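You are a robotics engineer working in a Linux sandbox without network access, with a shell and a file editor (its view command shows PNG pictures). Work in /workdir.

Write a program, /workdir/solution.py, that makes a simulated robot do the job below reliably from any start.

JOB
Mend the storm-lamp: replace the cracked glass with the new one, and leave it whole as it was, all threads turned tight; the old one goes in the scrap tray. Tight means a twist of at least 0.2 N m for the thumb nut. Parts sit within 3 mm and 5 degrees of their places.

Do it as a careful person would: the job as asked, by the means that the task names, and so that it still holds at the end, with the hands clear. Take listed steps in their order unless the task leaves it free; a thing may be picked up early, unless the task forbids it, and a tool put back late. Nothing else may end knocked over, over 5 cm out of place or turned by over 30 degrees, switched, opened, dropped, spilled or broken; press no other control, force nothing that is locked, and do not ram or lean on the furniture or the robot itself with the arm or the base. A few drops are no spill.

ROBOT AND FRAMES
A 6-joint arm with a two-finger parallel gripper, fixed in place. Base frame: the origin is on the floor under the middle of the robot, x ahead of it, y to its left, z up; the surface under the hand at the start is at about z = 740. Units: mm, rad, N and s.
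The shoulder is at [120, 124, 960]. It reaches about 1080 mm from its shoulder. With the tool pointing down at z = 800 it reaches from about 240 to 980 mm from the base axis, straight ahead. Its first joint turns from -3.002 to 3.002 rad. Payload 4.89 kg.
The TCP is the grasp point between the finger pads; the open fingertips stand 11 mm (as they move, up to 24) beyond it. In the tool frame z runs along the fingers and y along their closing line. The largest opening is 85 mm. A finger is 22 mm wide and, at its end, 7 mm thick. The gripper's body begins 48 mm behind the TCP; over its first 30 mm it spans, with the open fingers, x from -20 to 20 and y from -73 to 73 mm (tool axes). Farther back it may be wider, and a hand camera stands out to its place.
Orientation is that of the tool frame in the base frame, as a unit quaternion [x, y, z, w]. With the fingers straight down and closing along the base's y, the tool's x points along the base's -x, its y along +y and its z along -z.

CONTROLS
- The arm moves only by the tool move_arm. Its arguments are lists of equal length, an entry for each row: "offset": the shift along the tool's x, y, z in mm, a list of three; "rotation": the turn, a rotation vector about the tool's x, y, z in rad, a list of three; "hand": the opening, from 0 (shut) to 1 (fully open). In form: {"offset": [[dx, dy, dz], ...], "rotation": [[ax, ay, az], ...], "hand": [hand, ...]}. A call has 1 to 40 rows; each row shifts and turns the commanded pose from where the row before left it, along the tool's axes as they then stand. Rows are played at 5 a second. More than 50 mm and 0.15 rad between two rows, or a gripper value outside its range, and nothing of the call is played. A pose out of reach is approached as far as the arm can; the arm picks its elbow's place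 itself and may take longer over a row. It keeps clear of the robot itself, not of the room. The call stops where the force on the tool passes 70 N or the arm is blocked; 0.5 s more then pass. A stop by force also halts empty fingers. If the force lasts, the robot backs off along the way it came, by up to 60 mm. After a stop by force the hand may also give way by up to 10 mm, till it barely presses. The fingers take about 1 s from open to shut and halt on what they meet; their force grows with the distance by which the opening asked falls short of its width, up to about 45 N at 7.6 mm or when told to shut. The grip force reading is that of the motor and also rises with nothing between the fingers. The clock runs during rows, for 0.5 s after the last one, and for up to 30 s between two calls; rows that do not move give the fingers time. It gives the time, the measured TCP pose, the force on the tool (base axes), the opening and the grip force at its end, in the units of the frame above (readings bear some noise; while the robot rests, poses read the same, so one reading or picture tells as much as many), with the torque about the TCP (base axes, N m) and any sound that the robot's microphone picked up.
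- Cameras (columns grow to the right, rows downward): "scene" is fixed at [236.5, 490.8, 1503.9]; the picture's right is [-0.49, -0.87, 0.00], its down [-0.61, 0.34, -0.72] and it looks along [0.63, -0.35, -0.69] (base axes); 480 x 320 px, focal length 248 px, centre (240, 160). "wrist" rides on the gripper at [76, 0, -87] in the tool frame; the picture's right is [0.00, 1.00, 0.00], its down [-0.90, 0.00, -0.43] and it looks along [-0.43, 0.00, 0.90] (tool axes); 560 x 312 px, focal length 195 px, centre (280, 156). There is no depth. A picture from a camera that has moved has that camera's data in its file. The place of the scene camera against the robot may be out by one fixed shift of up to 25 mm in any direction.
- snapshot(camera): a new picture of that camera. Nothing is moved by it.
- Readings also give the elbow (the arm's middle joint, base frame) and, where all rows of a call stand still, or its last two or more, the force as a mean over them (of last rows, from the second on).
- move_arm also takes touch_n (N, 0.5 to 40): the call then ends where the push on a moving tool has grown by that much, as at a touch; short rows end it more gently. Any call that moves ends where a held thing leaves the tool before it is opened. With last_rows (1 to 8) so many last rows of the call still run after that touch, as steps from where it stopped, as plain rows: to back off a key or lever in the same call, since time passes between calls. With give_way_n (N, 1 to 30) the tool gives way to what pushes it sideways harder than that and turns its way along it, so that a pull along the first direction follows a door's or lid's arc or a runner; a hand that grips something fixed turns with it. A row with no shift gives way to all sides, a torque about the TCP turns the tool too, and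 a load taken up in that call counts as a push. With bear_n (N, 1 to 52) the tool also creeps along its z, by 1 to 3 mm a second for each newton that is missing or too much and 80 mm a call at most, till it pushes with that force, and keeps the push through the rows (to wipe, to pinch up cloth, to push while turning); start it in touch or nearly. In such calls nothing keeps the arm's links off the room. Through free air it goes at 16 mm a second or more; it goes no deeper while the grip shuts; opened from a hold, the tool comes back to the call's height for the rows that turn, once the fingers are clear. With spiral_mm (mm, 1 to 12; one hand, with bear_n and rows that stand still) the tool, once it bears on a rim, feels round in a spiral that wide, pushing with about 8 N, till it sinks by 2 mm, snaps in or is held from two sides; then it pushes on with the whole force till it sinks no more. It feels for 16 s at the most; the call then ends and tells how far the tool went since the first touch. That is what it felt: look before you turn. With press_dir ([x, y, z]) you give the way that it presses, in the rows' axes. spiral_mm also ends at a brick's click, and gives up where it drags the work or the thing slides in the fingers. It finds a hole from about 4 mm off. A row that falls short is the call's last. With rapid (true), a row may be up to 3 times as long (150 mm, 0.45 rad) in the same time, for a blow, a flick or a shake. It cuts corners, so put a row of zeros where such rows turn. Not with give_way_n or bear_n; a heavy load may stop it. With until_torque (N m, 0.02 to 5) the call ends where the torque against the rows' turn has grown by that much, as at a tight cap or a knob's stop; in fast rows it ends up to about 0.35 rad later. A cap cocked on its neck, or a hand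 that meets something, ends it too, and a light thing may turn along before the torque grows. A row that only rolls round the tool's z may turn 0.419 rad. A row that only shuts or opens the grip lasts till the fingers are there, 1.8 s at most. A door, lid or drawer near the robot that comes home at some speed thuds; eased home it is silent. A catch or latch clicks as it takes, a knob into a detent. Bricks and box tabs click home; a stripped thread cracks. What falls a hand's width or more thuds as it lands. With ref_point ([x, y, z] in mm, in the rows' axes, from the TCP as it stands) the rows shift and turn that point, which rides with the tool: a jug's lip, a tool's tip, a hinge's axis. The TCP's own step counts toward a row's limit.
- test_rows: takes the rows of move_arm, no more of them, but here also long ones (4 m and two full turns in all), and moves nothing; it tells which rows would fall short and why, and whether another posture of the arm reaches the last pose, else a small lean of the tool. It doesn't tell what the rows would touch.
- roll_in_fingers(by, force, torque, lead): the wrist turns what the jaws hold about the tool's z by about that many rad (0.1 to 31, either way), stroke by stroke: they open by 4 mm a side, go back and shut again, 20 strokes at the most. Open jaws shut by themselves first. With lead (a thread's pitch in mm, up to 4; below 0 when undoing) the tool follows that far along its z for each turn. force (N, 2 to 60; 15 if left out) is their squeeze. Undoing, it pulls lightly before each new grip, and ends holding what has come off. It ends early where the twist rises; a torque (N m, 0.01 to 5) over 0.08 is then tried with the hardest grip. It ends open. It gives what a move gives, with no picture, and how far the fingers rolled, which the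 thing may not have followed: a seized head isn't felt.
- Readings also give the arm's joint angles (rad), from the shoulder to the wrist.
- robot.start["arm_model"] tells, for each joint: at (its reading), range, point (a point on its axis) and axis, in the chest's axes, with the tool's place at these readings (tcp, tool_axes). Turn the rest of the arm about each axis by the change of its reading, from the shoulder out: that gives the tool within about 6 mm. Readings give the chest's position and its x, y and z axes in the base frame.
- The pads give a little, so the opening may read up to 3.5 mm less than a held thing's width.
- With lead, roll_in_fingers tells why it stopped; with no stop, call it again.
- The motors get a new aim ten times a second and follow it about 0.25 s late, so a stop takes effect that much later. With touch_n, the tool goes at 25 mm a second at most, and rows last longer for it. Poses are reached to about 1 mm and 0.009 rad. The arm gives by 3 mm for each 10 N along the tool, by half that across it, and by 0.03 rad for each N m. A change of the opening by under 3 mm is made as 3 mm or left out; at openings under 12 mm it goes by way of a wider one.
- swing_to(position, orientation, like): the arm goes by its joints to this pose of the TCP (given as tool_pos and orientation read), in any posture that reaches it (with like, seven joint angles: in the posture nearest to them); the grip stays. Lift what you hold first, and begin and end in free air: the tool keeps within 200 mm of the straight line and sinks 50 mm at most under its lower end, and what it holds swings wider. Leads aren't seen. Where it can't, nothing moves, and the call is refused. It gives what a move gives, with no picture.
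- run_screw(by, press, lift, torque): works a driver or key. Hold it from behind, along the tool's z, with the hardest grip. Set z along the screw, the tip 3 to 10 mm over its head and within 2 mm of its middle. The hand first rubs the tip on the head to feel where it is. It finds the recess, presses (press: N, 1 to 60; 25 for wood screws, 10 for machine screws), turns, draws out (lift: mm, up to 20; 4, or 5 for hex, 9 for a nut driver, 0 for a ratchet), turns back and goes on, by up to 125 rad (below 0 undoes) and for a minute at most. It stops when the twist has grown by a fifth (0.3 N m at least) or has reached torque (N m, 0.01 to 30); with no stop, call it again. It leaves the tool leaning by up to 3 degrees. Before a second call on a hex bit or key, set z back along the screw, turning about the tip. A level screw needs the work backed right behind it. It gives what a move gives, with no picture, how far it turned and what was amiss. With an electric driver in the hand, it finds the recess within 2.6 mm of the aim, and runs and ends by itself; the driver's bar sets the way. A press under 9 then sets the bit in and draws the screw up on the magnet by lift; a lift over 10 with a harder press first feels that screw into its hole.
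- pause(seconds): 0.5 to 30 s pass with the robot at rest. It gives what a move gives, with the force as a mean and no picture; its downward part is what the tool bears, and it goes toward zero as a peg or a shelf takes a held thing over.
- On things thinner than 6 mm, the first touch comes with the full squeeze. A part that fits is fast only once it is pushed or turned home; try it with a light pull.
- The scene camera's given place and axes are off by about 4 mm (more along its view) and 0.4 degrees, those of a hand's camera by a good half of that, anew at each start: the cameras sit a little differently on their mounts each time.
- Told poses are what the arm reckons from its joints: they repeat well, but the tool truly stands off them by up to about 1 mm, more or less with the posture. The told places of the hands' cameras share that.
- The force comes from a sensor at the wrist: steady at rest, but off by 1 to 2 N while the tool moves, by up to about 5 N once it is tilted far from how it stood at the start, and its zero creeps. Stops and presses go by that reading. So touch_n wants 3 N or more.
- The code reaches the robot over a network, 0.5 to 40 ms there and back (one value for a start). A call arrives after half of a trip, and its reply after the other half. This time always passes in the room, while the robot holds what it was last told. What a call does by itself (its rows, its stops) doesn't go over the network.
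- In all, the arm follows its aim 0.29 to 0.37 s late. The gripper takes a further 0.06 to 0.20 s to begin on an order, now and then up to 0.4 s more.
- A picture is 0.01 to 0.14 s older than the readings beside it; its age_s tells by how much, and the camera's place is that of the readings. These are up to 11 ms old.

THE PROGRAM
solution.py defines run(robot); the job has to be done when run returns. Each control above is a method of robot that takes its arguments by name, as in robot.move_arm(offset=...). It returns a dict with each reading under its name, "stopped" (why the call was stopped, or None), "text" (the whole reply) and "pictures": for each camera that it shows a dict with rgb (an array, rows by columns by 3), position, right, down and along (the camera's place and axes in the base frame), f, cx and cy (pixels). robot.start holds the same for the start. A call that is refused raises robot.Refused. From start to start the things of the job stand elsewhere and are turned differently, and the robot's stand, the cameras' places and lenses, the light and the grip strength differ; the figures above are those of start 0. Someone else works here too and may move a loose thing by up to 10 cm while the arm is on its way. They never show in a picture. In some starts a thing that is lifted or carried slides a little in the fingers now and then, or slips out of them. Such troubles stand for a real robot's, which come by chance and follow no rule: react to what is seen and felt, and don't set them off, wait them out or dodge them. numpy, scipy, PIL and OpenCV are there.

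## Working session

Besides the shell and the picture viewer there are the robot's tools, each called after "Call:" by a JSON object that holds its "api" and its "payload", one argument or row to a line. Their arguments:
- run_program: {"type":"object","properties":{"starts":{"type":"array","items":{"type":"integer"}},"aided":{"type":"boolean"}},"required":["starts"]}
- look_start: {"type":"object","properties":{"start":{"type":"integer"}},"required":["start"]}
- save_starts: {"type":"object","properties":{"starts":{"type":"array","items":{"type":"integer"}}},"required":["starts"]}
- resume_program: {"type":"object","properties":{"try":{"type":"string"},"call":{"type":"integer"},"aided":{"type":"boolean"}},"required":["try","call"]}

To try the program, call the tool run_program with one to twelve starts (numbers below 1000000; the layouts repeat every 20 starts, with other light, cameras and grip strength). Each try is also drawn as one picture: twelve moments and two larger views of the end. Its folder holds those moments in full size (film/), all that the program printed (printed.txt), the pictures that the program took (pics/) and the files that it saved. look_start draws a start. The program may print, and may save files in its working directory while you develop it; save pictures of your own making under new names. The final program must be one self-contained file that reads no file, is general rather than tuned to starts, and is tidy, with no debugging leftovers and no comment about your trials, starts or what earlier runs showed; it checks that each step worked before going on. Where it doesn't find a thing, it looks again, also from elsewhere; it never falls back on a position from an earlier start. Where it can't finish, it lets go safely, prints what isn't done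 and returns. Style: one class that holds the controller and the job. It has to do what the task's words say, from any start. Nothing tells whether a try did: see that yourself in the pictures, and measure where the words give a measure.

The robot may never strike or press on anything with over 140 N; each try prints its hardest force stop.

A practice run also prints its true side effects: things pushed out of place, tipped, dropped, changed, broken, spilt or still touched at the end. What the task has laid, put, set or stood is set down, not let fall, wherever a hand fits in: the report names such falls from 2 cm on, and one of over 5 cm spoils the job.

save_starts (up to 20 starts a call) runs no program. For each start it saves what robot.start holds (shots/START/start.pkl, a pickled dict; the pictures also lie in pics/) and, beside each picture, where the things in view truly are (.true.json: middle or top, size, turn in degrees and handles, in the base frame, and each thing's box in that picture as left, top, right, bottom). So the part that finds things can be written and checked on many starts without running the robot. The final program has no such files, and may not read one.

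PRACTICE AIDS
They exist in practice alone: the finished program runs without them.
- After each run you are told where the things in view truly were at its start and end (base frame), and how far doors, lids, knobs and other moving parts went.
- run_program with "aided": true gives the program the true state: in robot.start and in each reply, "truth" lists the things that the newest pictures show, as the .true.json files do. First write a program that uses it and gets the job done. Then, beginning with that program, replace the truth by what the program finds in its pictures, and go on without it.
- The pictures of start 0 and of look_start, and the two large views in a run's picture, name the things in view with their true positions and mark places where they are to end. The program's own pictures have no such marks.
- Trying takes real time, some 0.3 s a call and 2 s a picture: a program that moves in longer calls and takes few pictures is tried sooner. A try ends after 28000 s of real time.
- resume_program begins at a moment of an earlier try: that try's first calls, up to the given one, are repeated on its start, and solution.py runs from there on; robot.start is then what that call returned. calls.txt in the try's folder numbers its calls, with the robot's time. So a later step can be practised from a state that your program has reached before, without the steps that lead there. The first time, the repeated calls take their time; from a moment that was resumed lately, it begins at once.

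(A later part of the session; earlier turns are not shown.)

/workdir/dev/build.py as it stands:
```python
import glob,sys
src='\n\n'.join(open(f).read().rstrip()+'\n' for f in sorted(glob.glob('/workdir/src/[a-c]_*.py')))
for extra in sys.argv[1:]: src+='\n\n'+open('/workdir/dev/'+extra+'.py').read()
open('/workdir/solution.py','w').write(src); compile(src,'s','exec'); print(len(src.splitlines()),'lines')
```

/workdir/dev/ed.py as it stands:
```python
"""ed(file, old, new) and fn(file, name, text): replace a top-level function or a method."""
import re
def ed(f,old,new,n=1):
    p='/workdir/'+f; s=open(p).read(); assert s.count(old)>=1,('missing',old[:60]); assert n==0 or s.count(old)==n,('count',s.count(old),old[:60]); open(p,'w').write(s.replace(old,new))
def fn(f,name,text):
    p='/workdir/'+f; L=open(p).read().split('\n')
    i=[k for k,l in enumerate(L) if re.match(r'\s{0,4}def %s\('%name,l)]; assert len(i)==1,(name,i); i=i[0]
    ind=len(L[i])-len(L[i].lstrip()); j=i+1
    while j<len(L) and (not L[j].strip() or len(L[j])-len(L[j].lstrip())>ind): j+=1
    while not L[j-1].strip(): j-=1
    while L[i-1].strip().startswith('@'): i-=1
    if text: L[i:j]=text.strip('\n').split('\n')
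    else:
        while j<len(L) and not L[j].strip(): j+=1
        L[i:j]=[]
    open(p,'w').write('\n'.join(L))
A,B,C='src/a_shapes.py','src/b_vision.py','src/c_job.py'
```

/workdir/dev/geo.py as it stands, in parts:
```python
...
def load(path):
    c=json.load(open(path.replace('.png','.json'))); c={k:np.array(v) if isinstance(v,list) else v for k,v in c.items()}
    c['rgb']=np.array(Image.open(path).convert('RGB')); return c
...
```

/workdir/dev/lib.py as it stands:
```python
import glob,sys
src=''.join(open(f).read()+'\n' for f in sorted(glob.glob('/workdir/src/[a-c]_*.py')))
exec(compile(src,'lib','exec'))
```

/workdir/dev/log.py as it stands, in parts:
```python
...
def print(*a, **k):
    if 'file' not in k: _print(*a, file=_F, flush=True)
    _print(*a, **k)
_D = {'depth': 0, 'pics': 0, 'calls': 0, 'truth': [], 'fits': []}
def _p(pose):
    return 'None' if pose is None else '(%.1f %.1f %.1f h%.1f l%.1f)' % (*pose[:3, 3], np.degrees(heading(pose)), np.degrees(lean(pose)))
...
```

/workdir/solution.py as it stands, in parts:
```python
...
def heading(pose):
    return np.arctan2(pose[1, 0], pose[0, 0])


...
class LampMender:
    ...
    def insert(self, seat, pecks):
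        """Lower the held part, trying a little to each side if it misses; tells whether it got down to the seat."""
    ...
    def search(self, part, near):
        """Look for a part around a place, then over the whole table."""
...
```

Call:
{"api": "run_program", "payload": {
  "starts": [20,21,22,23,25,26,28,29,30,35],
  "aided": true
}}

```text
start 20: the program ran to its end; ended at 697 s after 369 calls; force stops 0; side effects: none; picture: runs/024_start20/film.png
truly, at the start (base frame, mm): new glass middle [668.0, -60.0, 790.0], turned -167.0 degrees; storm-lamp hood middle [650.0, 210.0, 899.0], turned -90.0 degrees; thumb nut middle [650.0, 270.0, 893.0], turned -90.0 degrees; thumb nut middle [650.0, 150.0, 893.0], turned -90.0 degrees; cracked glass middle [650.0, 210.0, 830.0], turned -90.0 degrees; scrap tray top [671.0, 494.0, 744.0], turned -60.0 degrees
truly, at the end (base frame, mm): new glass middle [649.0, 211.0, 830.0], turned -166.0 degrees; storm-lamp hood middle [649.0, 211.0, 899.0], turned -91.0 degrees; thumb nut middle [650.0, 271.0, 893.0], turned 5.0 degrees; thumb nut middle [648.0, 151.0, 893.0], turned 3.0 degrees; cracked glass middle [677.0, 495.0, 794.0], turned -105.0 degrees; scrap tray top [671.0, 494.0, 744.0], turned -60.0 degrees; storm-lamp base middle [649.0, 211.0, 818.0], turned -91.0 degrees
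The lamp is mended and the cracked glass is scrapped.

start 21: the program ran to its end; ended at 714 s after 397 calls; force stops 0; side effects: none; picture: runs/024_start21/film.png
truly, at the start (base frame, mm): new glass middle [537.0, 177.0, 790.0], turned 23.0 degrees; storm-lamp hood middle [600.0, 360.0, 899.0], turned -90.0 degrees; thumb nut middle [600.0, 420.0, 893.0], turned -90.0 degrees; thumb nut middle [600.0, 300.0, 893.0], turned -90.0 degrees; cracked glass middle [600.0, 360.0, 830.0], turned -90.0 degrees; scrap tray top [552.0, 677.0, 744.0], turned -62.0 degrees; storm-lamp base middle [600.0, 360.0, 818.0], turned -90.0 degrees; leaflet middle [839.0, 70.0, 873.0], turned -97.0 degrees
truly, at the end (base frame, mm): new glass middle [599.0, 362.0, 830.0], turned 10.0 degrees; storm-lamp hood middle [599.0, 361.0, 899.0], turned -89.0 degrees; thumb nut middle [599.0, 420.0, 893.0], turned -10.0 degrees; thumb nut middle [599.0, 300.0, 893.0], turned -34.0 degrees; cracked glass middle [553.0, 680.0, 794.0], turned -104.0 degrees; scrap tray top [552.0, 677.0, 744.0], turned -62.0 degrees; storm-lamp base middle [599.0, 360.0, 818.0], turned -90.0 degrees
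The lamp is mended and the cracked glass is scrapped.

start 22: the program ran to its end; ended at 693 s after 360 calls; force stops 0; side effects: none; picture: runs/024_start22/film.png
truly, at the start (base frame, mm): new glass middle [618.0, 48.0, 790.0], turned 118.0 degrees; storm-lamp hood middle [600.0, 210.0, 899.0], turned -90.0 degrees; thumb nut middle [600.0, 270.0, 893.0], turned -90.0 degrees; thumb nut middle [600.0, 150.0, 893.0], turned -90.0 degrees; cracked glass middle [600.0, 210.0, 830.0], turned -90.0 degrees; scrap tray top [727.0, 485.0, 744.0], turned -96.0 degrees
truly, at the end (base frame, mm): new glass middle [599.0, 210.0, 830.0], turned 107.0 degrees; storm-lamp hood middle [598.0, 210.0, 899.0], turned -90.0 degrees; thumb nut middle [599.0, 270.0, 893.0], turned -12.0 degrees; thumb nut middle [599.0, 150.0, 893.0], turned 38.0 degrees; cracked glass middle [731.0, 485.0, 794.0], turned -94.0 degrees; scrap tray top [727.0, 485.0, 744.0], turned -96.0 degrees; storm-lamp base middle [599.0, 210.0, 818.0], turned -90.0 degrees
The lamp is mended and the cracked glass is scrapped.

start 23: the program ran to its end; ended at 720 s after 385 calls; force stops 0; side effects: none; picture: runs/024_start23/film.png
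truly, at the start (base frame, mm): new glass middle [615.0, 102.0, 790.0], turned -9.0 degrees; storm-lamp hood middle [600.0, 260.0, 899.0], turned -90.0 degrees; thumb nut middle [600.0, 320.0, 893.0], turned -90.0 degrees; thumb nut middle [600.0, 200.0, 893.0], turned -90.0 degrees; cracked glass middle [600.0, 260.0, 830.0], turned -90.0 degrees; scrap tray top [580.0, 545.0, 744.0], turned -60.0 degrees; leaflet middle [852.0, 2.0, 873.0], turned -82.0 degrees; storm-lamp base middle [600.0, 260.0, 818.0], turned -90.0 degrees
truly, at the end (base frame, mm): new glass middle [599.0, 259.0, 830.0], turned -39.0 degrees; storm-lamp hood middle [598.0, 259.0, 899.0], turned -91.0 degrees; thumb nut middle [600.0, 319.0, 893.0], turned 8.0 degrees; thumb nut middle [599.0, 199.0, 893.0], turned 23.0 degrees; cracked glass middle [581.0, 547.0, 794.0], turned -105.0 degrees; scrap tray top [580.0, 545.0, 744.0], turned -60.0 degrees; storm-lamp base middle [599.0, 259.0, 818.0], turned -90.0 degrees
The lamp is mended and the cracked glass is scrapped.

start 25: the program ran to its end; ended at 724 s after 384 calls; force stops 0; side effects: none; picture: runs/024_start25/film.png
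truly, at the start (base frame, mm): new glass middle [674.0, 154.0, 790.0], turned -174.0 degrees; storm-lamp hood middle [650.0, 360.0, 899.0], turned -90.0 degrees; thumb nut middle [650.0, 420.0, 893.0], turned -90.0 degrees; thumb nut middle [650.0, 300.0, 893.0], turned -90.0 degrees; cracked glass middle [650.0, 360.0, 830.0], turned -90.0 degrees; scrap tray top [632.0, 688.0, 744.0], turned -107.0 degrees; storm-lamp base middle [650.0, 360.0, 818.0], turned -90.0 degrees
truly, at the end (base frame, mm): new glass middle [652.0, 360.0, 830.0], turned 168.0 degrees; storm-lamp hood middle [652.0, 360.0, 899.0], turned -92.0 degrees; thumb nut middle [653.0, 420.0, 893.0], turned -11.0 degrees; thumb nut middle [650.0, 300.0, 893.0], turned 6.0 degrees; cracked glass middle [633.0, 689.0, 794.0], turned -16.0 degrees; scrap tray top [632.0, 688.0, 744.0], turned -107.0 degrees; storm-lamp base middle [652.0, 360.0, 818.0], turned -91.0 degrees
The lamp is mended and the cracked glass is scrapped.

start 26: the program ran to its end; ended at 677 s after 376 calls; force stops 0; side effects: none; picture: runs/024_start26/film.png
truly, at the start (base frame, mm): new glass middle [675.0, 223.0, 790.0], turned -95.0 degrees; storm-lamp hood middle [650.0, 410.0, 899.0], turned -90.0 degrees; thumb nut middle [650.0, 470.0, 893.0], turned -90.0 degrees; thumb nut middle [650.0, 350.0, 893.0], turned -90.0 degrees; cracked glass middle [650.0, 410.0, 830.0], turned -90.0 degrees; scrap tray top [691.0, 599.0, 744.0], turned -100.0 degrees; storm-lamp base middle [650.0, 410.0, 818.0], turned -90.0 degrees; leaflet middle [893.0, 33.0, 873.0], turned -88.0 degrees
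truly, at the end (base frame, mm): new glass middle [650.0, 411.0, 830.0], turned -120.0 degrees; storm-lamp hood middle [649.0, 411.0, 899.0], turned -91.0 degrees; thumb nut middle [649.0, 470.0, 893.0], turned -13.0 degrees; thumb nut middle [650.0, 350.0, 893.0], turned -12.0 degrees; cracked glass middle [695.0, 599.0, 794.0], turned -122.0 degrees; scrap tray top [691.0, 599.0, 744.0], turned -100.0 degrees; storm-lamp base middle [650.0, 410.0, 818.0], turned -90.0 degrees; scrap tray middle [691.0, 599.0, 755.0], turned -100.0 degrees
The lamp is mended and the cracked glass is scrapped.

start 28: the program ran to its end; ended at 713 s after 376 calls; force stops 0; side effects: none; picture: runs/024_start28/film.png
truly, at the start (base frame, mm): new glass middle [566.0, 240.0, 790.0], turned -139.0 degrees; storm-lamp hood middle [600.0, 410.0, 899.0], turned -90.0 degrees; thumb nut middle [600.0, 470.0, 893.0], turned -90.0 degrees; thumb nut middle [600.0, 350.0, 893.0], turned -90.0 degrees; cracked glass middle [600.0, 410.0, 830.0], turned -90.0 degrees; scrap tray top [560.0, 718.0, 744.0], turned -80.0 degrees
truly, at the end (base frame, mm): new glass middle [600.0, 410.0, 830.0], turned -167.0 degrees; storm-lamp hood middle [600.0, 410.0, 899.0], turned -90.0 degrees; thumb nut middle [600.0, 470.0, 893.0], turned -11.0 degrees; thumb nut middle [599.0, 350.0, 893.0], turned -12.0 degrees; cracked glass middle [561.0, 720.0, 794.0], turned -99.0 degrees; scrap tray top [560.0, 718.0, 744.0], turned -80.0 degrees; storm-lamp base middle [600.0, 410.0, 818.0], turned -91.0 degrees
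The lamp is mended and the cracked glass is scrapped.

start 29: the program ran to its end; ended at 701 s after 369 calls; force stops 0; side effects: none; picture: runs/024_start29/film.png
truly, at the start (base frame, mm): new glass middle [591.0, 14.0, 790.0], turned -4.0 degrees; storm-lamp hood middle [650.0, 260.0, 899.0], turned -90.0 degrees; thumb nut middle [650.0, 320.0, 893.0], turned -90.0 degrees; thumb nut middle [650.0, 200.0, 893.0], turned -90.0 degrees; cracked glass middle [650.0, 260.0, 830.0], turned -90.0 degrees; scrap tray top [799.0, 495.0, 744.0], turned -123.0 degrees; storm-lamp base middle [650.0, 260.0, 818.0], turned -90.0 degrees; scrap tray middle [799.0, 495.0, 755.0], turned -123.0 degrees
truly, at the end (base frame, mm): new glass middle [649.0, 260.0, 830.0], turned -10.0 degrees; storm-lamp hood middle [649.0, 259.0, 899.0], turned -90.0 degrees; thumb nut middle [650.0, 320.0, 893.0], turned 12.0 degrees; thumb nut middle [650.0, 200.0, 893.0], turned -16.0 degrees; cracked glass middle [801.0, 495.0, 794.0], turned -123.0 degrees; scrap tray top [799.0, 495.0, 744.0], turned -123.0 degrees; storm-lamp base middle [650.0, 260.0, 818.0], turned -90.0 degrees
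The lamp is mended and the cracked glass is scrapped.

start 30: the program ran to its end; ended at 694 s after 378 calls; force stops 0; side effects: none; picture: runs/024_start30/film.png
truly, at the start (base frame, mm): new glass middle [613.0, 55.0, 790.0], turned 123.0 degrees; storm-lamp hood middle [650.0, 260.0, 899.0], turned -90.0 degrees; thumb nut middle [650.0, 320.0, 893.0], turned -90.0 degrees; thumb nut middle [650.0, 200.0, 893.0], turned -90.0 degrees; cracked glass middle [650.0, 260.0, 830.0], turned -90.0 degrees; scrap tray top [795.0, 556.0, 744.0], turned -128.0 degrees; storm-lamp base middle [650.0, 260.0, 818.0], turned -90.0 degrees; leaflet middle [938.0, 3.0, 873.0], turned -85.0 degrees
truly, at the end (base frame, mm): new glass middle [650.0, 260.0, 830.0], turned 136.0 degrees; storm-lamp hood middle [650.0, 259.0, 899.0], turned -91.0 degrees; thumb nut middle [651.0, 319.0, 893.0], turned -18.0 degrees; thumb nut middle [649.0, 199.0, 893.0], turned 5.0 degrees; cracked glass middle [800.0, 556.0, 794.0], turned -16.0 degrees; scrap tray top [795.0, 556.0, 744.0], turned -128.0 degrees; storm-lamp base middle [650.0, 259.0, 818.0], turned -91.0 degrees
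The lamp is mended and the cracked glass is scrapped.

start 35: the program ran to its end; ended at 686 s after 367 calls; force stops 0; side effects: none; picture: runs/024_start35/film.png
truly, at the start (base frame, mm): new glass middle [780.0, 356.0, 790.0], turned 96.0 degrees; storm-lamp hood middle [650.0, 360.0, 899.0], turned -90.0 degrees; thumb nut middle [650.0, 420.0, 893.0], turned -90.0 degrees; thumb nut middle [650.0, 300.0, 893.0], turned -90.0 degrees; cracked glass middle [650.0, 360.0, 830.0], turned -90.0 degrees; scrap tray top [619.0, 580.0, 744.0], turned -59.0 degrees
truly, at the end (base frame, mm): new glass middle [650.0, 360.0, 830.0], turned 82.0 degrees; storm-lamp hood middle [651.0, 360.0, 899.0], turned -90.0 degrees; thumb nut middle [650.0, 420.0, 893.0], turned -18.0 degrees; thumb nut middle [650.0, 300.0, 893.0], turned 44.0 degrees; cracked glass middle [620.0, 580.0, 794.0], turned -127.0 degrees; scrap tray top [619.0, 580.0, 744.0], turned -59.0 degrees; storm-lamp base middle [650.0, 360.0, 818.0], turned -90.0 degrees; scrap tray middle [619.0, 580.0, 755.0], turned -59.0 degrees
The lamp is mended and the cracked glass is scrapped.
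```

```bash
cd /workdir && python dev/summ.py '024*' | cut -c1-250; grep -h -A12 '"leaflet"' shots/*/pics/*.true.json shots/*/*.true.json 2>/dev/null | tr -d ' \n' | cut -c1-700; ls runs/024_start21 runs/024_start21/film
```

```text
024_start20   697 c369 p72   pecks new glass:1 hood:1 first nut:1 second nut:1 T ['0.22/0.34/0.36', '0.3/0.33/0.35'] minq lamp [0.7, 0.8] sits [0.64, 0.84] loc [0.66, 0.75] route []
024_start21   714 c397 p76   pecks new glass:1 hood:1 first nut:5 second nut:1 T ['0.21/0.36/0.42', '0.29/0.35/0.44'] minq lamp [0.78, 0.8] sits [0.69, 0.76] loc [0.02, 0.72] route [10.7]
024_start22   693 c360 p72   pecks new glass:1 hood:1 first nut:1 second nut:1 T ['0.31/0.33/0.38', '0.3/0.37/0.39'] minq lamp [0.76, 0.78] sits [0.65, 0.73] loc [0.67, 0.76] route [10.5, 11.2]
024_start23   720 c385 p73   pecks new glass:1 hood:1 first nut:1 second nut:1 T ['0.3/0.32/0.41', '0.32/0.32/0.39'] minq lamp [0.76, 0.8] sits [0.62, 0.64] loc [0.66, 0.76] route []
024_start25   724 c384 p73   pecks new glass:1 hood:1 first nut:1 second nut:1 T ['0.24/0.32/0.35', '0.22/0.35/0.41'] minq lamp [0.81, 0.82] sits [0.65, 0.8] loc [0.69, 0.71] route []
024_start26   677 c376 p72   pecks new glass:1 hood:1 first nut:1 second nut:1 T ['0.24/0.32/0.34', '0.25/0.3/0.35'] minq lamp [0.77, 0.79] sits [0.68, 0.81] loc [0.76, 0.77] route [10.4, 10.8]
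024_start28   713 c376 p72   pecks new glass:1 hood:1 first nut:1 second nut:1 T ['0.28/0.39', '0.28/0.33/0.39'] minq lamp [0.8, 0.82] sits [0.65, 0.71] loc [0.69, 0.77] route [9.8]
024_start29   701 c369 p72   pecks new glass:1 hood:1 first nut:1 second nut:1 T ['0.28/0.36/0.37', '0.29/0.36/0.34'] minq lamp [0.72, 0.79] sits [0.62, 0.69] loc [0.54, 0.73] route []
024_start30   694 c378 p72   pecks new glass:2 hood:1 first nut:1 second nut:1 T ['0.24/0.3/0.38', '0.27/0.32/0.43'] minq lamp [0.78, 0.79] sits [0.63, 0.77] loc [0.68, 0.75] route [11.4]
024_start35   686 c367 p73   pecks new glass:1 hood:1 first nut:1 second nut:1 T ['0.3/0.4/0.39', '0.27/0.39/0.37'] minq lamp [0.76, 0.81] sits [0.64, 0.78] loc [0.61, 0.78] route [10.5, 10.7]
{"time_s":0.0,"things":[{"name":"newglass","centre":[668.0,-60.0,790.0],"size":[56.0,55.0,100.0],"yaw":-167.0,"tilt":0,"foot_top_z":[740.0,840.0],"box":[299,159,319,188]},{"name":"storm-lamphood","centre":[650.0,210.0,899.0],"size":[142.0,72.0,51.0],"yaw":-90.0,"tilt":0,"foot_top_z":[873.0,924.0],"box":[230,175,272,199]},{"name":"thumbnut","centre":[650.0,270.0,893.0],"size":[27.0,27.0,18.0],"yaw":-90.0,"tilt":0,"foot_top_z":[884.0,902.0],"box":[230,188,239,196]},{"name":"thumbnut","centre":[650.0,150.0,893.0],"size":[27.0,27.0,18.0],"yaw":-90.0,"tilt":0,"foot_top_z":[884.0,902.0],"box":[264,174,272,182]},{"name":"crackedglass","centre":[650.0,210.0,830.0],"size":[56.0,55.0,100.0],"yaw":-90.
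runs/024_start21:
calls.txt
film
film.png
log.pkl
log.txt
pics
printed.txt
solution.py

runs/024_start21/film:
00_0s.png
01_35s.png
02_58s.png
03_93s.png
04_119s.png
05_167s.png
06_208s.png
07_299s.png
08_376s.png
09_521s.png
10_611s.png
11_714s.png
```

View /workdir/runs/024_start21/film.png

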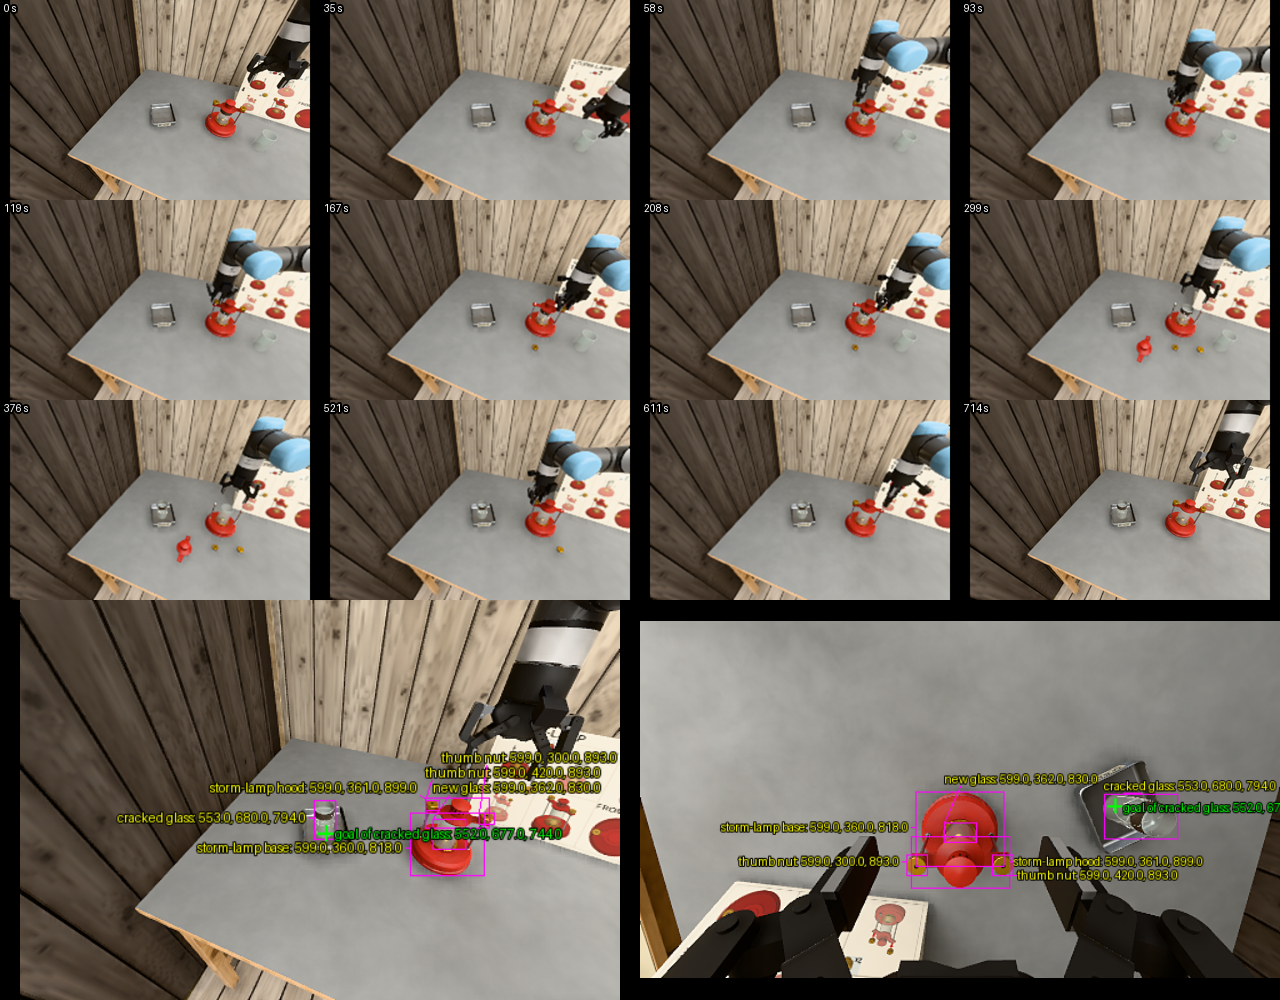

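```bash
cd /workdir && python - <<'E'
import json,glob
from PIL import Image
best=[]
for f in glob.glob('shots/*/pics/*.true.json')+glob.glob('shots/*/*.true.json'):
    for t in json.load(open(f))['things']:
        if t['name']=='leaflet':
            b=t['box']; best.append(((b[2]-b[0])*(b[3]-b[1]),f,b,t['size'],t['centre']))
best.sort(reverse=True); print(best[:4])
ims=[]
for _,f,b,_,_ in best[:2]:
    im=Image.open(f.replace('.true.json','.png')).convert('RGB').crop((max(b[0]-5,0),max(b[1]-5,0),b[2]+5,b[3]+5)); k=600/im.width
    ims.append(im.resize((600,int(im.height*k)),Image.LANCZOS))
W=Image.new('RGB',(1200,max(i.height for i in ims)))
for i,im in enumerate(ims): W.paste(im,(600*i,0))
W.save('/tmp/leaf.png')
E
grep -n "first nut" -A14 runs/024_start21/log.txt | sed -n '/screw_on first/,/insert/p' | cut -c1-200 | head -50
```

```text
[(40192, 'shots/1/pics/000_wrist.true.json', [230, 155, 486, 312], [420.0, 193.0, 265.0], [839.0, 71.0, 873.0]), (36120, 'shots/8/pics/000_wrist.true.json', [176, 141, 391, 309], [420.0, 193.0, 265.0], [833.0, 107.0, 873.0]), (30996, 'shots/5/pics/000_wrist.true.json', [283, 186, 529, 312], [420.0, 193.0, 265.0], [915.0, 103.0, 873.0]), (24384, 'shots/0/pics/000_wrist.true.json', [173, 185, 365, 312], [420.0, 193.0, 265.0], [880.0, -124.0, 873.0])]
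127:  442 c238 p57  > screw_on first nut
128-  450 c242 p59   fit_lamp n2 (599.1 360.5 740.0 h-89.9 l0.0) err[-0.9  0.5  0. ] y-90.0 t0 [0.89, 0.89]
129:  450 c242 p59   choose_grip first nut 0.0 (449.2 375.6 768.0 h-168.9 l180.0) roll 0.33 in part (0.0 0.0 28.0 h-0.0 l180.0) 
130:  454 c245 p60   locate first nut True (449.0 375.5 740.0 h-166.1 l0.0) err[-1.   0.5  0. ] y-40.0 t0 [0.93]
131-  458 c248 p60   feel False (449.6 375.7 768.0 h-168.9 l179.8) F[-1.0, -0.4, 0.5] 
132:  458 c249 p61   locate first nut True (448.9 375.3 740.0 h-169.1 l0.0) err[-1.1  0.3  0. ] y-40.0 t0 [0.94]
133:  460 c250 p61   grip first nut o26.3 g40.8 F[-0.7, -0.2, 0.7] 
134-  464 c254 p62   check_grasp False (-0.9 -0.1 -28.2 h-177.3 l0.5) err[-0.2 -0.5  0.1] y14.0 t1 [0.85, 0.88, 0.92, 0.88, 0.85, 0.18, 0.1, 0.5, 0.17, 0.93]
135-  467 c256 p63   fit_lamp n1 (599.6 360.6 740.0 h-89.9 l0.0) err[-0.4  0.6 -0. ] y-90.0 t0 [0.96, 0.95]
136-  469 c257 p63   feel False (599.1 420.6 900.6 h-112.2 l0.2) F[-0.8, -0.6, 0.5] 
137-  472 c260 p63   settle 0.4 [0.3 0.1 1.6]/5 [-0.   0.2  0.7]/5 [-0.   0.4  0.6]/8 [-0.1  0.2  0.5]/5
138-  474 c261 p63   feel True (599.4 420.4 895.3 h-112.2 l0.2) F[-0.5, -1.2, 0.7] 
139-  479 c266 p63   settle 0.4 [-0.2 -0.8  0.3]/5 [-0.2 -0.8  0.4]/5 [-0.6  0.2  0.2]/5 [ 0.4  0.6 -0.2]/9 [ 0.1 -0.9 -0.1]/7
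140-  481 c267 p63   feel True (599.3 420.0 894.9 h-112.7 l0.3) F[-0.3, -0.7, -0.2] 
141-  486 c272 p63   settle 0.4 [ 0.8 -0.3  0.4]/7 [ 0.7 -0.4  0.5]/6 [-0.4  0.3  0.3]/6 [ 0.2 -0.8 -0.2]/8 [-0.2  0.5 -0.4]/7
142-  487 c273 p63   feel True (598.2 421.3 896.0 h-112.2 l0.4) F[-0.6, 0.0, 0.7] 
143-  492 c278 p63   settle 0.4 [0.2 1.1 0.1]/7 [ 0.5 -0.  -0. ]/7 [ 0.6 -0.  -0.3]/6 [-0.3 -0.4 -0.1]/8 [-0.1 -0.5  0.6]/8
144-  494 c279 p63   feel True (598.3 420.5 896.1 h-112.7 l0.2) F[-0.6, -0.3, 0.8] 
145-  499 c284 p63   settle 0.4 [ 0.1  0.7 -0. ]/7 [ 0.1  0.8 -0.2]/7 [-1.   0.2 -0.6]/7 [ 0.4 -0.3  0.3]/7 [ 0.4 -0.3  0.4]/7
146-  501 c285 p63   feel True (599.0 420.1 889.9 h-112.2 l0.2) F[-0.6, 0.0, 0.9] 
147-  501 c285 p63   insert True 
```

View /tmp/leaf.png

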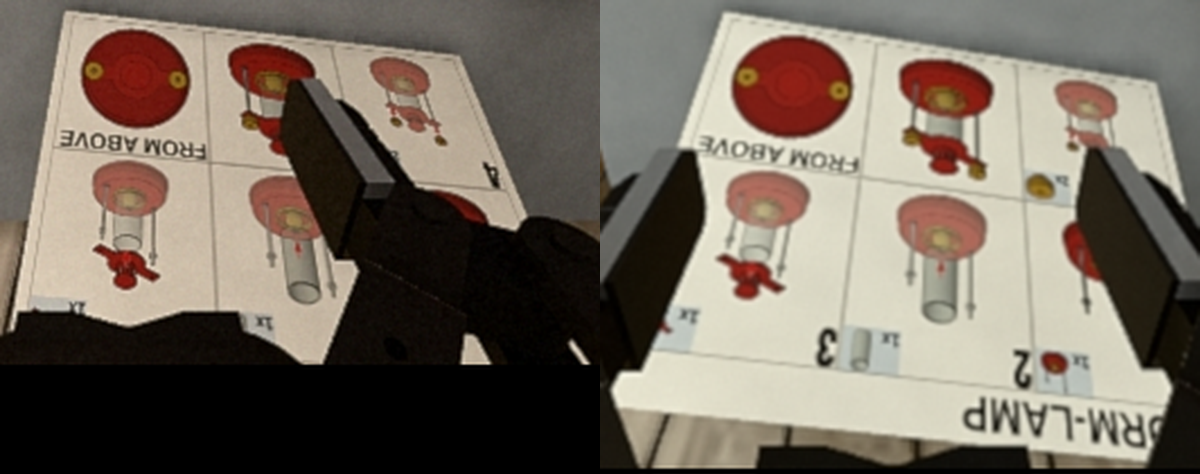

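```bash
cd /workdir && python dev/build.py && awk 'length>120{print FILENAME": "FNR": "length}' solution.py; python -m pyflakes solution.py 2>&1 | head; python -m pycodestyle --max-line-length=120 solution.py 2>&1 | head; python - <<'E'
import ast,re
src=open('/workdir/solution.py').read(); t=ast.parse(src)
names=[]
for n in ast.walk(t):
    if isinstance(n,ast.FunctionDef): names.append(n.name)
    if isinstance(n,ast.Name) and isinstance(n.ctx,ast.Store): names.append(n.id)
    if isinstance(n,ast.Attribute) and isinstance(n.ctx,ast.Store): names.append(n.attr)
    if isinstance(n,ast.arg): names.append(n.arg)
    if isinstance(n,ast.alias): names.append(n.asname or n.name)
print('once:',[n for n in set(names) if len(re.findall(r'\b%s\b'%n,src))<2])
for f in ast.walk(t):
    if isinstance(f,ast.FunctionDef):
        st={n.id for n in ast.walk(f) if isinstance(n,ast.Name) and isinstance(n.ctx,ast.Store)}|{a.arg for a in f.args.args}
        ld={n.id for n in ast.walk(f) if isinstance(n,ast.Name) and isinstance(n.ctx,ast.Load)}
        u=st-ld-{'_','self'}
        if u: print(f.name,u)
print([ (i+1,l.strip()) for i,l in enumerate(src.split('\n')) if re.search(r'open\(|truth|pickle|trial|\bstart \d|TODO|debug',l)])
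print(sum(isinstance(n,ast.ClassDef) for n in ast.walk(t)),'class')
E
grep -n "#" solution.py | cut -c1-150; python --version
```

```text
1450 lines
python3.13: No module named pyflakes
python3.13: No module named pycodestyle
once: ['heading', '__init__', 'run']
[]
1 class
23:# ------------------------------------------------------------------ poses
84:# ------------------------------------------------------------------ the arm's build
145:# ------------------------------------------------------------------ models
234:# Each part has its origin in the middle of its foot; the lamp's x runs through both rods, the hood's along its arms.
288:# ------------------------------------------------------------------ pictures
382:# ------------------------------------------------------------------ fitting models to pictures
524:# ------------------------------------------------------------------ finding a part that may lie anyhow
606:# ------------------------------------------------------------------ maps of the table
684:# ------------------------------------------------------------------ the job
705:        # A part is pinched at a height over its foot, a depth beyond the TCP; gape is the opening around it.
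706:        # entry is how far over its seat it stops when it misses, fair a good enough fit of its outline.
762:    # -------------------------------------------------------------- steps
857:    # -------------------------------------------------------------- threads
923:    # -------------------------------------------------------------- handling
1118:    # -------------------------------------------------------------- looking
1311:    # -------------------------------------------------------------- planning
1377:    # -------------------------------------------------------------- moving
Python 3.13.15
```

```bash
cd /workdir && python - <<'E'
import sys; sys.path.insert(0,'/workdir/dev')
from ed import *
fn(A,'heading','')
ed('dev/log.py','def _p(pose):','def heading(pose): return np.arctan2(pose[1, 0], pose[0, 0])\ndef _p(pose):')
open('/workdir/dev/lib.py','a').write('\ndef heading(pose): return np.arctan2(pose[1, 0], pose[0, 0])\n')
E
python dev/build.py && sed -n 56,70p solution.py && tail -5 solution.py && md5sum solution.py
```

```text
1446 lines
def turned(pose, turn, pivot):
    return pose_of(pivot + turn @ (pose[:3, 3] - pivot), turn @ pose[:3, :3])


def inverse(pose):
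    return np.linalg.inv(pose)


def lean(pose):
    """Angle between a part's own axis and the vertical."""
    return np.arccos(np.clip(pose[2, 2], -1, 1))


def upright(pose):
    """The pose after the least turn that makes its axis vertical."""
            self.rows([STILL], [STILL])


def run(robot):
    LampMender(robot).mend()
60fb53d74a47104b2e03b5bd6dc290db  solution.py
```

Call:
{"api": "run_program", "payload": {
  "starts": [1040,2141,3242,4343,5444,6545,7646,8747,9848,10949,12050,13151]
}}

```text
start 1040: the program ran to its end; ended at 706 s after 372 calls; force stops 0; side effects: none; picture: runs/025_start1040/film.png
truly, at the start (base frame, mm): new glass middle [668.0, -60.0, 790.0], turned -167.0 degrees; storm-lamp hood middle [650.0, 210.0, 899.0], turned -90.0 degrees; thumb nut middle [650.0, 270.0, 893.0], turned -90.0 degrees; thumb nut middle [650.0, 150.0, 893.0], turned -90.0 degrees; cracked glass middle [650.0, 210.0, 830.0], turned -90.0 degrees; scrap tray top [671.0, 494.0, 744.0], turned -60.0 degrees
truly, at the end (base frame, mm): new glass middle [650.0, 211.0, 830.0], turned -165.0 degrees; storm-lamp hood middle [649.0, 210.0, 899.0], turned -91.0 degrees; thumb nut middle [650.0, 270.0, 893.0], turned 8.0 degrees; thumb nut middle [649.0, 150.0, 893.0], turned 14.0 degrees; cracked glass middle [674.0, 497.0, 794.0], turned -104.0 degrees; scrap tray top [671.0, 494.0, 744.0], turned -60.0 degrees; storm-lamp base middle [650.0, 210.0, 818.0], turned -91.0 degrees
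The lamp is mended and the cracked glass is scrapped.

start 2141: the program ran to its end; ended at 713 s after 376 calls; force stops 0; side effects: none; picture: runs/025_start2141/film.png
truly, at the start (base frame, mm): new glass middle [537.0, 177.0, 790.0], turned 23.0 degrees; storm-lamp hood middle [600.0, 360.0, 899.0], turned -90.0 degrees; thumb nut middle [600.0, 420.0, 893.0], turned -90.0 degrees; thumb nut middle [600.0, 300.0, 893.0], turned -90.0 degrees; cracked glass middle [600.0, 360.0, 830.0], turned -90.0 degrees; scrap tray top [552.0, 677.0, 744.0], turned -62.0 degrees
truly, at the end (base frame, mm): new glass middle [600.0, 360.0, 830.0], turned 6.0 degrees; storm-lamp hood middle [599.0, 360.0, 899.0], turned -91.0 degrees; thumb nut middle [600.0, 420.0, 893.0], turned -12.0 degrees; thumb nut middle [599.0, 300.0, 893.0], turned -37.0 degrees; cracked glass middle [556.0, 681.0, 794.0], turned -105.0 degrees; scrap tray top [552.0, 677.0, 744.0], turned -62.0 degrees; storm-lamp base middle [600.0, 360.0, 818.0], turned -90.0 degrees
The lamp is mended and the cracked glass is scrapped.

start 3242: the program ran to its end; ended at 725 s after 391 calls; force stops 0; side effects: none; picture: runs/025_start3242/film.png
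truly, at the start (base frame, mm): new glass middle [618.0, 48.0, 790.0], turned 118.0 degrees; storm-lamp hood middle [600.0, 210.0, 899.0], turned -90.0 degrees; thumb nut middle [600.0, 270.0, 893.0], turned -90.0 degrees; thumb nut middle [600.0, 150.0, 893.0], turned -90.0 degrees; cracked glass middle [600.0, 210.0, 830.0], turned -90.0 degrees; scrap tray top [727.0, 485.0, 744.0], turned -96.0 degrees
truly, at the end (base frame, mm): new glass middle [599.0, 211.0, 830.0], turned 95.0 degrees; storm-lamp hood middle [599.0, 211.0, 899.0], turned -91.0 degrees; thumb nut middle [600.0, 271.0, 893.0], turned -5.0 degrees; thumb nut middle [599.0, 151.0, 893.0], turned -37.0 degrees; cracked glass middle [731.0, 485.0, 794.0], turned -94.0 degrees; scrap tray top [727.0, 485.0, 744.0], turned -96.0 degrees; storm-lamp base middle [600.0, 211.0, 818.0], turned -91.0 degrees
The lamp is mended and the cracked glass is scrapped.

start 4343: the program ran to its end; ended at 697 s after 378 calls; force stops 0; side effects: none; picture: runs/025_start4343/film.png
truly, at the start (base frame, mm): new glass middle [615.0, 102.0, 790.0], turned -9.0 degrees; storm-lamp hood middle [600.0, 260.0, 899.0], turned -90.0 degrees; thumb nut middle [600.0, 320.0, 893.0], turned -90.0 degrees; thumb nut middle [600.0, 200.0, 893.0], turned -90.0 degrees; cracked glass middle [600.0, 260.0, 830.0], turned -90.0 degrees; scrap tray top [581.0, 544.0, 744.0], turned -60.0 degrees
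truly, at the end (base frame, mm): new glass middle [600.0, 259.0, 830.0], turned -17.0 degrees; storm-lamp hood middle [600.0, 259.0, 899.0], turned -92.0 degrees; thumb nut middle [602.0, 319.0, 893.0], turned 10.0 degrees; thumb nut middle [599.0, 199.0, 893.0], turned 38.0 degrees; cracked glass middle [578.0, 545.0, 794.0], turned -104.0 degrees; scrap tray top [581.0, 544.0, 744.0], turned -60.0 degrees; storm-lamp base middle [600.0, 259.0, 818.0], turned -91.0 degrees
The lamp is mended and the cracked glass is scrapped.

start 5444: the program ran to its end; ended at 690 s after 374 calls; force stops 0; side effects: none; picture: runs/025_start5444/film.png
truly, at the start (base frame, mm): new glass middle [592.0, 100.0, 790.0], turned 125.0 degrees; storm-lamp hood middle [650.0, 260.0, 899.0], turned -90.0 degrees; thumb nut middle [650.0, 320.0, 893.0], turned -90.0 degrees; thumb nut middle [650.0, 200.0, 893.0], turned -90.0 degrees; cracked glass middle [650.0, 260.0, 830.0], turned -90.0 degrees; scrap tray top [736.0, 554.0, 744.0], turned -59.0 degrees; storm-lamp base middle [650.0, 260.0, 818.0], turned -90.0 degrees
truly, at the end (base frame, mm): new glass middle [650.0, 259.0, 830.0], turned 101.0 degrees; storm-lamp hood middle [649.0, 260.0, 899.0], turned -91.0 degrees; thumb nut middle [650.0, 320.0, 893.0], turned 9.0 degrees; thumb nut middle [649.0, 200.0, 893.0], turned -18.0 degrees; cracked glass middle [734.0, 555.0, 794.0], turned -105.0 degrees; scrap tray top [736.0, 554.0, 744.0], turned -59.0 degrees; storm-lamp base middle [650.0, 260.0, 818.0], turned -90.0 degrees
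The lamp is mended and the cracked glass is scrapped.

start 6545: the program ran to its end; ended at 738 s after 417 calls; force stops 0; side effects: none; picture: runs/025_start6545/film.png
truly, at the start (base frame, mm): new glass middle [674.0, 154.0, 790.0], turned -174.0 degrees; storm-lamp hood middle [650.0, 360.0, 899.0], turned -90.0 degrees; thumb nut middle [650.0, 420.0, 893.0], turned -90.0 degrees; thumb nut middle [650.0, 300.0, 893.0], turned -90.0 degrees; cracked glass middle [650.0, 360.0, 830.0], turned -90.0 degrees; scrap tray top [632.0, 688.0, 744.0], turned -107.0 degrees; leaflet middle [915.0, 103.0, 873.0], turned -86.0 degrees; storm-lamp base middle [650.0, 360.0, 818.0], turned -90.0 degrees
truly, at the end (base frame, mm): new glass middle [648.0, 360.0, 830.0], turned 158.0 degrees; storm-lamp hood middle [648.0, 360.0, 899.0], turned -91.0 degrees; thumb nut middle [650.0, 420.0, 893.0], turned 9.0 degrees; thumb nut middle [647.0, 300.0, 893.0], turned -4.0 degrees; cracked glass middle [635.0, 691.0, 794.0], turned -38.0 degrees; scrap tray top [632.0, 688.0, 744.0], turned -107.0 degrees; storm-lamp base middle [649.0, 360.0, 818.0], turned -91.0 degrees
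The lamp is mended and the cracked glass is scrapped.

start 7646: the program ran to its end; ended at 702 s after 367 calls; force stops 0; side effects: none; picture: runs/025_start7646/film.png
truly, at the start (base frame, mm): new glass middle [675.0, 223.0, 790.0], turned -95.0 degrees; storm-lamp hood middle [650.0, 410.0, 899.0], turned -90.0 degrees; thumb nut middle [650.0, 470.0, 893.0], turned -90.0 degrees; thumb nut middle [650.0, 350.0, 893.0], turned -90.0 degrees; cracked glass middle [650.0, 410.0, 830.0], turned -90.0 degrees; scrap tray top [691.0, 599.0, 744.0], turned -100.0 degrees; leaflet middle [893.0, 33.0, 873.0], turned -88.0 degrees
truly, at the end (base frame, mm): new glass middle [649.0, 409.0, 830.0], turned -130.0 degrees; storm-lamp hood middle [650.0, 409.0, 899.0], turned -90.0 degrees; thumb nut middle [650.0, 469.0, 893.0], turned -20.0 degrees; thumb nut middle [649.0, 349.0, 893.0], turned -17.0 degrees; cracked glass middle [696.0, 600.0, 794.0], turned -105.0 degrees; scrap tray top [691.0, 599.0, 744.0], turned -100.0 degrees; storm-lamp base middle [650.0, 409.0, 818.0], turned -90.0 degrees; scrap tray middle [691.0, 599.0, 755.0], turned -100.0 degrees
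The lamp is mended and the cracked glass is scrapped.

start 8747: the program ran to its end; ended at 687 s after 362 calls; force stops 0; side effects: none; picture: runs/025_start8747/film.png
truly, at the start (base frame, mm): new glass middle [599.0, -39.0, 790.0], turned 11.0 degrees; storm-lamp hood middle [650.0, 260.0, 899.0], turned -90.0 degrees; thumb nut middle [650.0, 320.0, 893.0], turned -90.0 degrees; thumb nut middle [650.0, 200.0, 893.0], turned -90.0 degrees; cracked glass middle [650.0, 260.0, 830.0], turned -90.0 degrees; scrap tray top [561.0, 457.0, 744.0], turned -96.0 degrees; storm-lamp base middle [650.0, 260.0, 818.0], turned -90.0 degrees
truly, at the end (base frame, mm): new glass middle [650.0, 260.0, 830.0], turned 31.0 degrees; storm-lamp hood middle [649.0, 260.0, 899.0], turned -90.0 degrees; thumb nut middle [649.0, 320.0, 893.0], turned -15.0 degrees; thumb nut middle [649.0, 200.0, 893.0], turned 15.0 degrees; cracked glass middle [566.0, 461.0, 794.0], turned -116.0 degrees; scrap tray top [561.0, 457.0, 744.0], turned -96.0 degrees; storm-lamp base middle [649.0, 260.0, 818.0], turned -90.0 degrees; scrap tray middle [561.0, 457.0, 755.0], turned -96.0 degrees
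The lamp is mended and the cracked glass is scrapped.

start 9848: the program ran to its end; ended at 660 s after 333 calls; force stops 0; side effects: storm nut2 on the floor; picture: runs/025_start9848/film.png
truly, at the start (base frame, mm): new glass middle [566.0, 240.0, 790.0], turned -139.0 degrees; storm-lamp hood middle [600.0, 410.0, 899.0], turned -90.0 degrees; thumb nut middle [600.0, 470.0, 893.0], turned -90.0 degrees; thumb nut middle [600.0, 350.0, 893.0], turned -90.0 degrees; cracked glass middle [600.0, 410.0, 830.0], turned -90.0 degrees; scrap tray top [560.0, 718.0, 744.0], turned -80.0 degrees; leaflet middle [833.0, 107.0, 873.0], turned -100.0 degrees; storm-lamp base middle [600.0, 410.0, 818.0], turned -90.0 degrees
truly, at the end (base frame, mm): new glass middle [567.0, 231.0, 790.0], turned -122.0 degrees; storm-lamp hood middle [600.0, 410.0, 899.0], turned -90.0 degrees; thumb nut middle [450.0, 409.0, 749.0], turned -45.0 degrees; cracked glass middle [600.0, 410.0, 830.0], turned -90.0 degrees; scrap tray top [560.0, 718.0, 744.0], turned -80.0 degrees; storm-lamp base middle [600.0, 410.0, 818.0], turned -90.0 degrees; scrap tray middle [560.0, 718.0, 755.0], turned -80.0 degrees
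Setback (take off the second nut): the second nut has slipped out of the fingers.
Setback (take off the second nut): the second nut is nowhere in sight.
Setback (take off the second nut): the second nut is nowhere in sight.
Setback (take off the second nut): the second nut is nowhere in sight.
Setback (take off the second nut): the second nut is nowhere in sight.
Setback (take off the second nut): the second nut is nowhere in sight.
Setback (take off the second nut): the second nut is nowhere in sight.
Setback (take off the second nut): the second nut is nowhere in sight.
Not done: take off the second nut; take off the hood; put the cracked glass in the scrap tray; fit the new glass; fit the hood; screw the first nut tight; screw the second nut tight; check the lamp.

start 10949: the program ran to its end; ended at 703 s after 382 calls; force stops 0; side effects: none; picture: runs/025_start10949/film.png
truly, at the start (base frame, mm): new glass middle [591.0, 14.0, 790.0], turned -4.0 degrees; storm-lamp hood middle [650.0, 260.0, 899.0], turned -90.0 degrees; thumb nut middle [650.0, 320.0, 893.0], turned -90.0 degrees; thumb nut middle [650.0, 200.0, 893.0], turned -90.0 degrees; cracked glass middle [650.0, 260.0, 830.0], turned -90.0 degrees; scrap tray top [799.0, 495.0, 744.0], turned -123.0 degrees
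truly, at the end (base frame, mm): new glass middle [650.0, 261.0, 830.0], turned -9.0 degrees; storm-lamp hood middle [650.0, 260.0, 899.0], turned -90.0 degrees; thumb nut middle [650.0, 320.0, 893.0], turned 9.0 degrees; thumb nut middle [650.0, 200.0, 893.0], turned 9.0 degrees; cracked glass middle [801.0, 496.0, 794.0], turned -123.0 degrees; scrap tray top [799.0, 495.0, 744.0], turned -123.0 degrees; storm-lamp base middle [650.0, 260.0, 818.0], turned -90.0 degrees
The lamp is mended and the cracked glass is scrapped.

start 12050: the program ran to its end; ended at 753 s after 430 calls; force stops 0; side effects: none; picture: runs/025_start12050/film.png
truly, at the start (base frame, mm): new glass middle [613.0, 55.0, 790.0], turned 123.0 degrees; storm-lamp hood middle [650.0, 260.0, 899.0], turned -90.0 degrees; thumb nut middle [650.0, 320.0, 893.0], turned -90.0 degrees; thumb nut middle [650.0, 200.0, 893.0], turned -90.0 degrees; cracked glass middle [650.0, 260.0, 830.0], turned -90.0 degrees; scrap tray top [795.0, 556.0, 744.0], turned -128.0 degrees
truly, at the end (base frame, mm): new glass middle [649.0, 260.0, 830.0], turned 112.0 degrees; storm-lamp hood middle [649.0, 261.0, 899.0], turned -90.0 degrees; thumb nut middle [650.0, 320.0, 893.0], turned 24.0 degrees; thumb nut middle [649.0, 200.0, 893.0], turned -14.0 degrees; cracked glass middle [799.0, 556.0, 794.0], turned -16.0 degrees; scrap tray top [795.0, 556.0, 744.0], turned -128.0 degrees; storm-lamp base middle [649.0, 260.0, 818.0], turned -90.0 degrees
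Setback (screw the first nut tight): the first nut has slipped out of the fingers.
The lamp is mended and the cracked glass is scrapped.

start 13151: the program ran to its end; ended at 728 s after 391 calls; force stops 0; side effects: none; picture: runs/025_start13151/film.png
truly, at the start (base frame, mm): new glass middle [593.0, 180.0, 790.0], turned 94.0 degrees; storm-lamp hood middle [600.0, 310.0, 899.0], turned -90.0 degrees; thumb nut middle [600.0, 370.0, 893.0], turned -90.0 degrees; thumb nut middle [600.0, 250.0, 893.0], turned -90.0 degrees; cracked glass middle [600.0, 310.0, 830.0], turned -90.0 degrees; scrap tray top [721.0, 546.0, 744.0], turned -111.0 degrees; storm-lamp base middle [600.0, 310.0, 818.0], turned -90.0 degrees; leaflet middle [895.0, 60.0, 873.0], turned -94.0 degrees
truly, at the end (base frame, mm): new glass middle [600.0, 310.0, 830.0], turned 125.0 degrees; storm-lamp hood middle [600.0, 310.0, 899.0], turned -91.0 degrees; thumb nut middle [600.0, 370.0, 893.0], turned 9.0 degrees; thumb nut middle [600.0, 250.0, 893.0], turned 8.0 degrees; cracked glass middle [725.0, 546.0, 794.0], turned -111.0 degrees; scrap tray top [721.0, 546.0, 744.0], turned -111.0 degrees; storm-lamp base middle [600.0, 310.0, 818.0], turned -90.0 degrees
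The lamp is mended and the cracked glass is scrapped.
```

```bash
cd /workdir && ls runs/025_start9848 runs/025_start9848/pics | head -60 | tr '\n' ' '; echo; sed -n 112,135p runs/025_start9848/calls.txt | cut -c1-330
```

```text
runs/025_start9848: calls.txt film film.png pics printed.txt solution.py  runs/025_start9848/pics: 000_scene.json 000_scene.png 000_wrist.json 000_wrist.png 001_scene.json 001_scene.png 003_wrist.json 003_wrist.png 005_wrist.json 005_wrist.png 008_wrist.json 008_wrist.png 010_wrist.json 010_wrist.png 013_wrist.json 013_wrist.png 015_wrist.json 015_wrist.png 018_wrist.json 018_wrist.png 020_wrist.json 020_wrist.png 023_wrist.json 023_wrist.png 025_wrist.json 025_wrist.png 028_wrist.json 028_wrist.png 031_wrist.json 031_wrist.png 034_wrist.json 034_wrist.png 038_wrist.json 038_wrist.png 040_wrist.json 040_wrist.png 089_wrist.json 089_wrist.png 094_wrist.json 094_wrist.png 098_wrist.json 098_wrist.png 101_wrist.json 101_wrist.png 104_wrist.json 104_wrist.png 107_wrist.json 107_wrist.png 155_wrist.json 155_wrist.png 158_wrist.json 
112 231.7 s move_arm
113 235.4 s move_arm
114 236.9 s move_arm
115 240.6 s move_arm
116 241.9 s move_arm
117 244.2 s move_arm
118 245.8 s move_arm
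119 246.9 s move_arm
120 248.8 s move_arm
121 251.1 s move_arm
122 252.4 s move_arm
123 254.0 s move_arm
124 255.3 s move_arm
125 255.3 s snapshot
126 261.1 s move_arm
127 261.2 s snapshot
128 263.1 s move_arm
129 263.1 s snapshot
130 265.2 s move_arm
131 265.2 s snapshot
132 266.8 s move_arm
133 266.9 s snapshot
134 269.3 s move_arm
135 269.3 s snapshot
```

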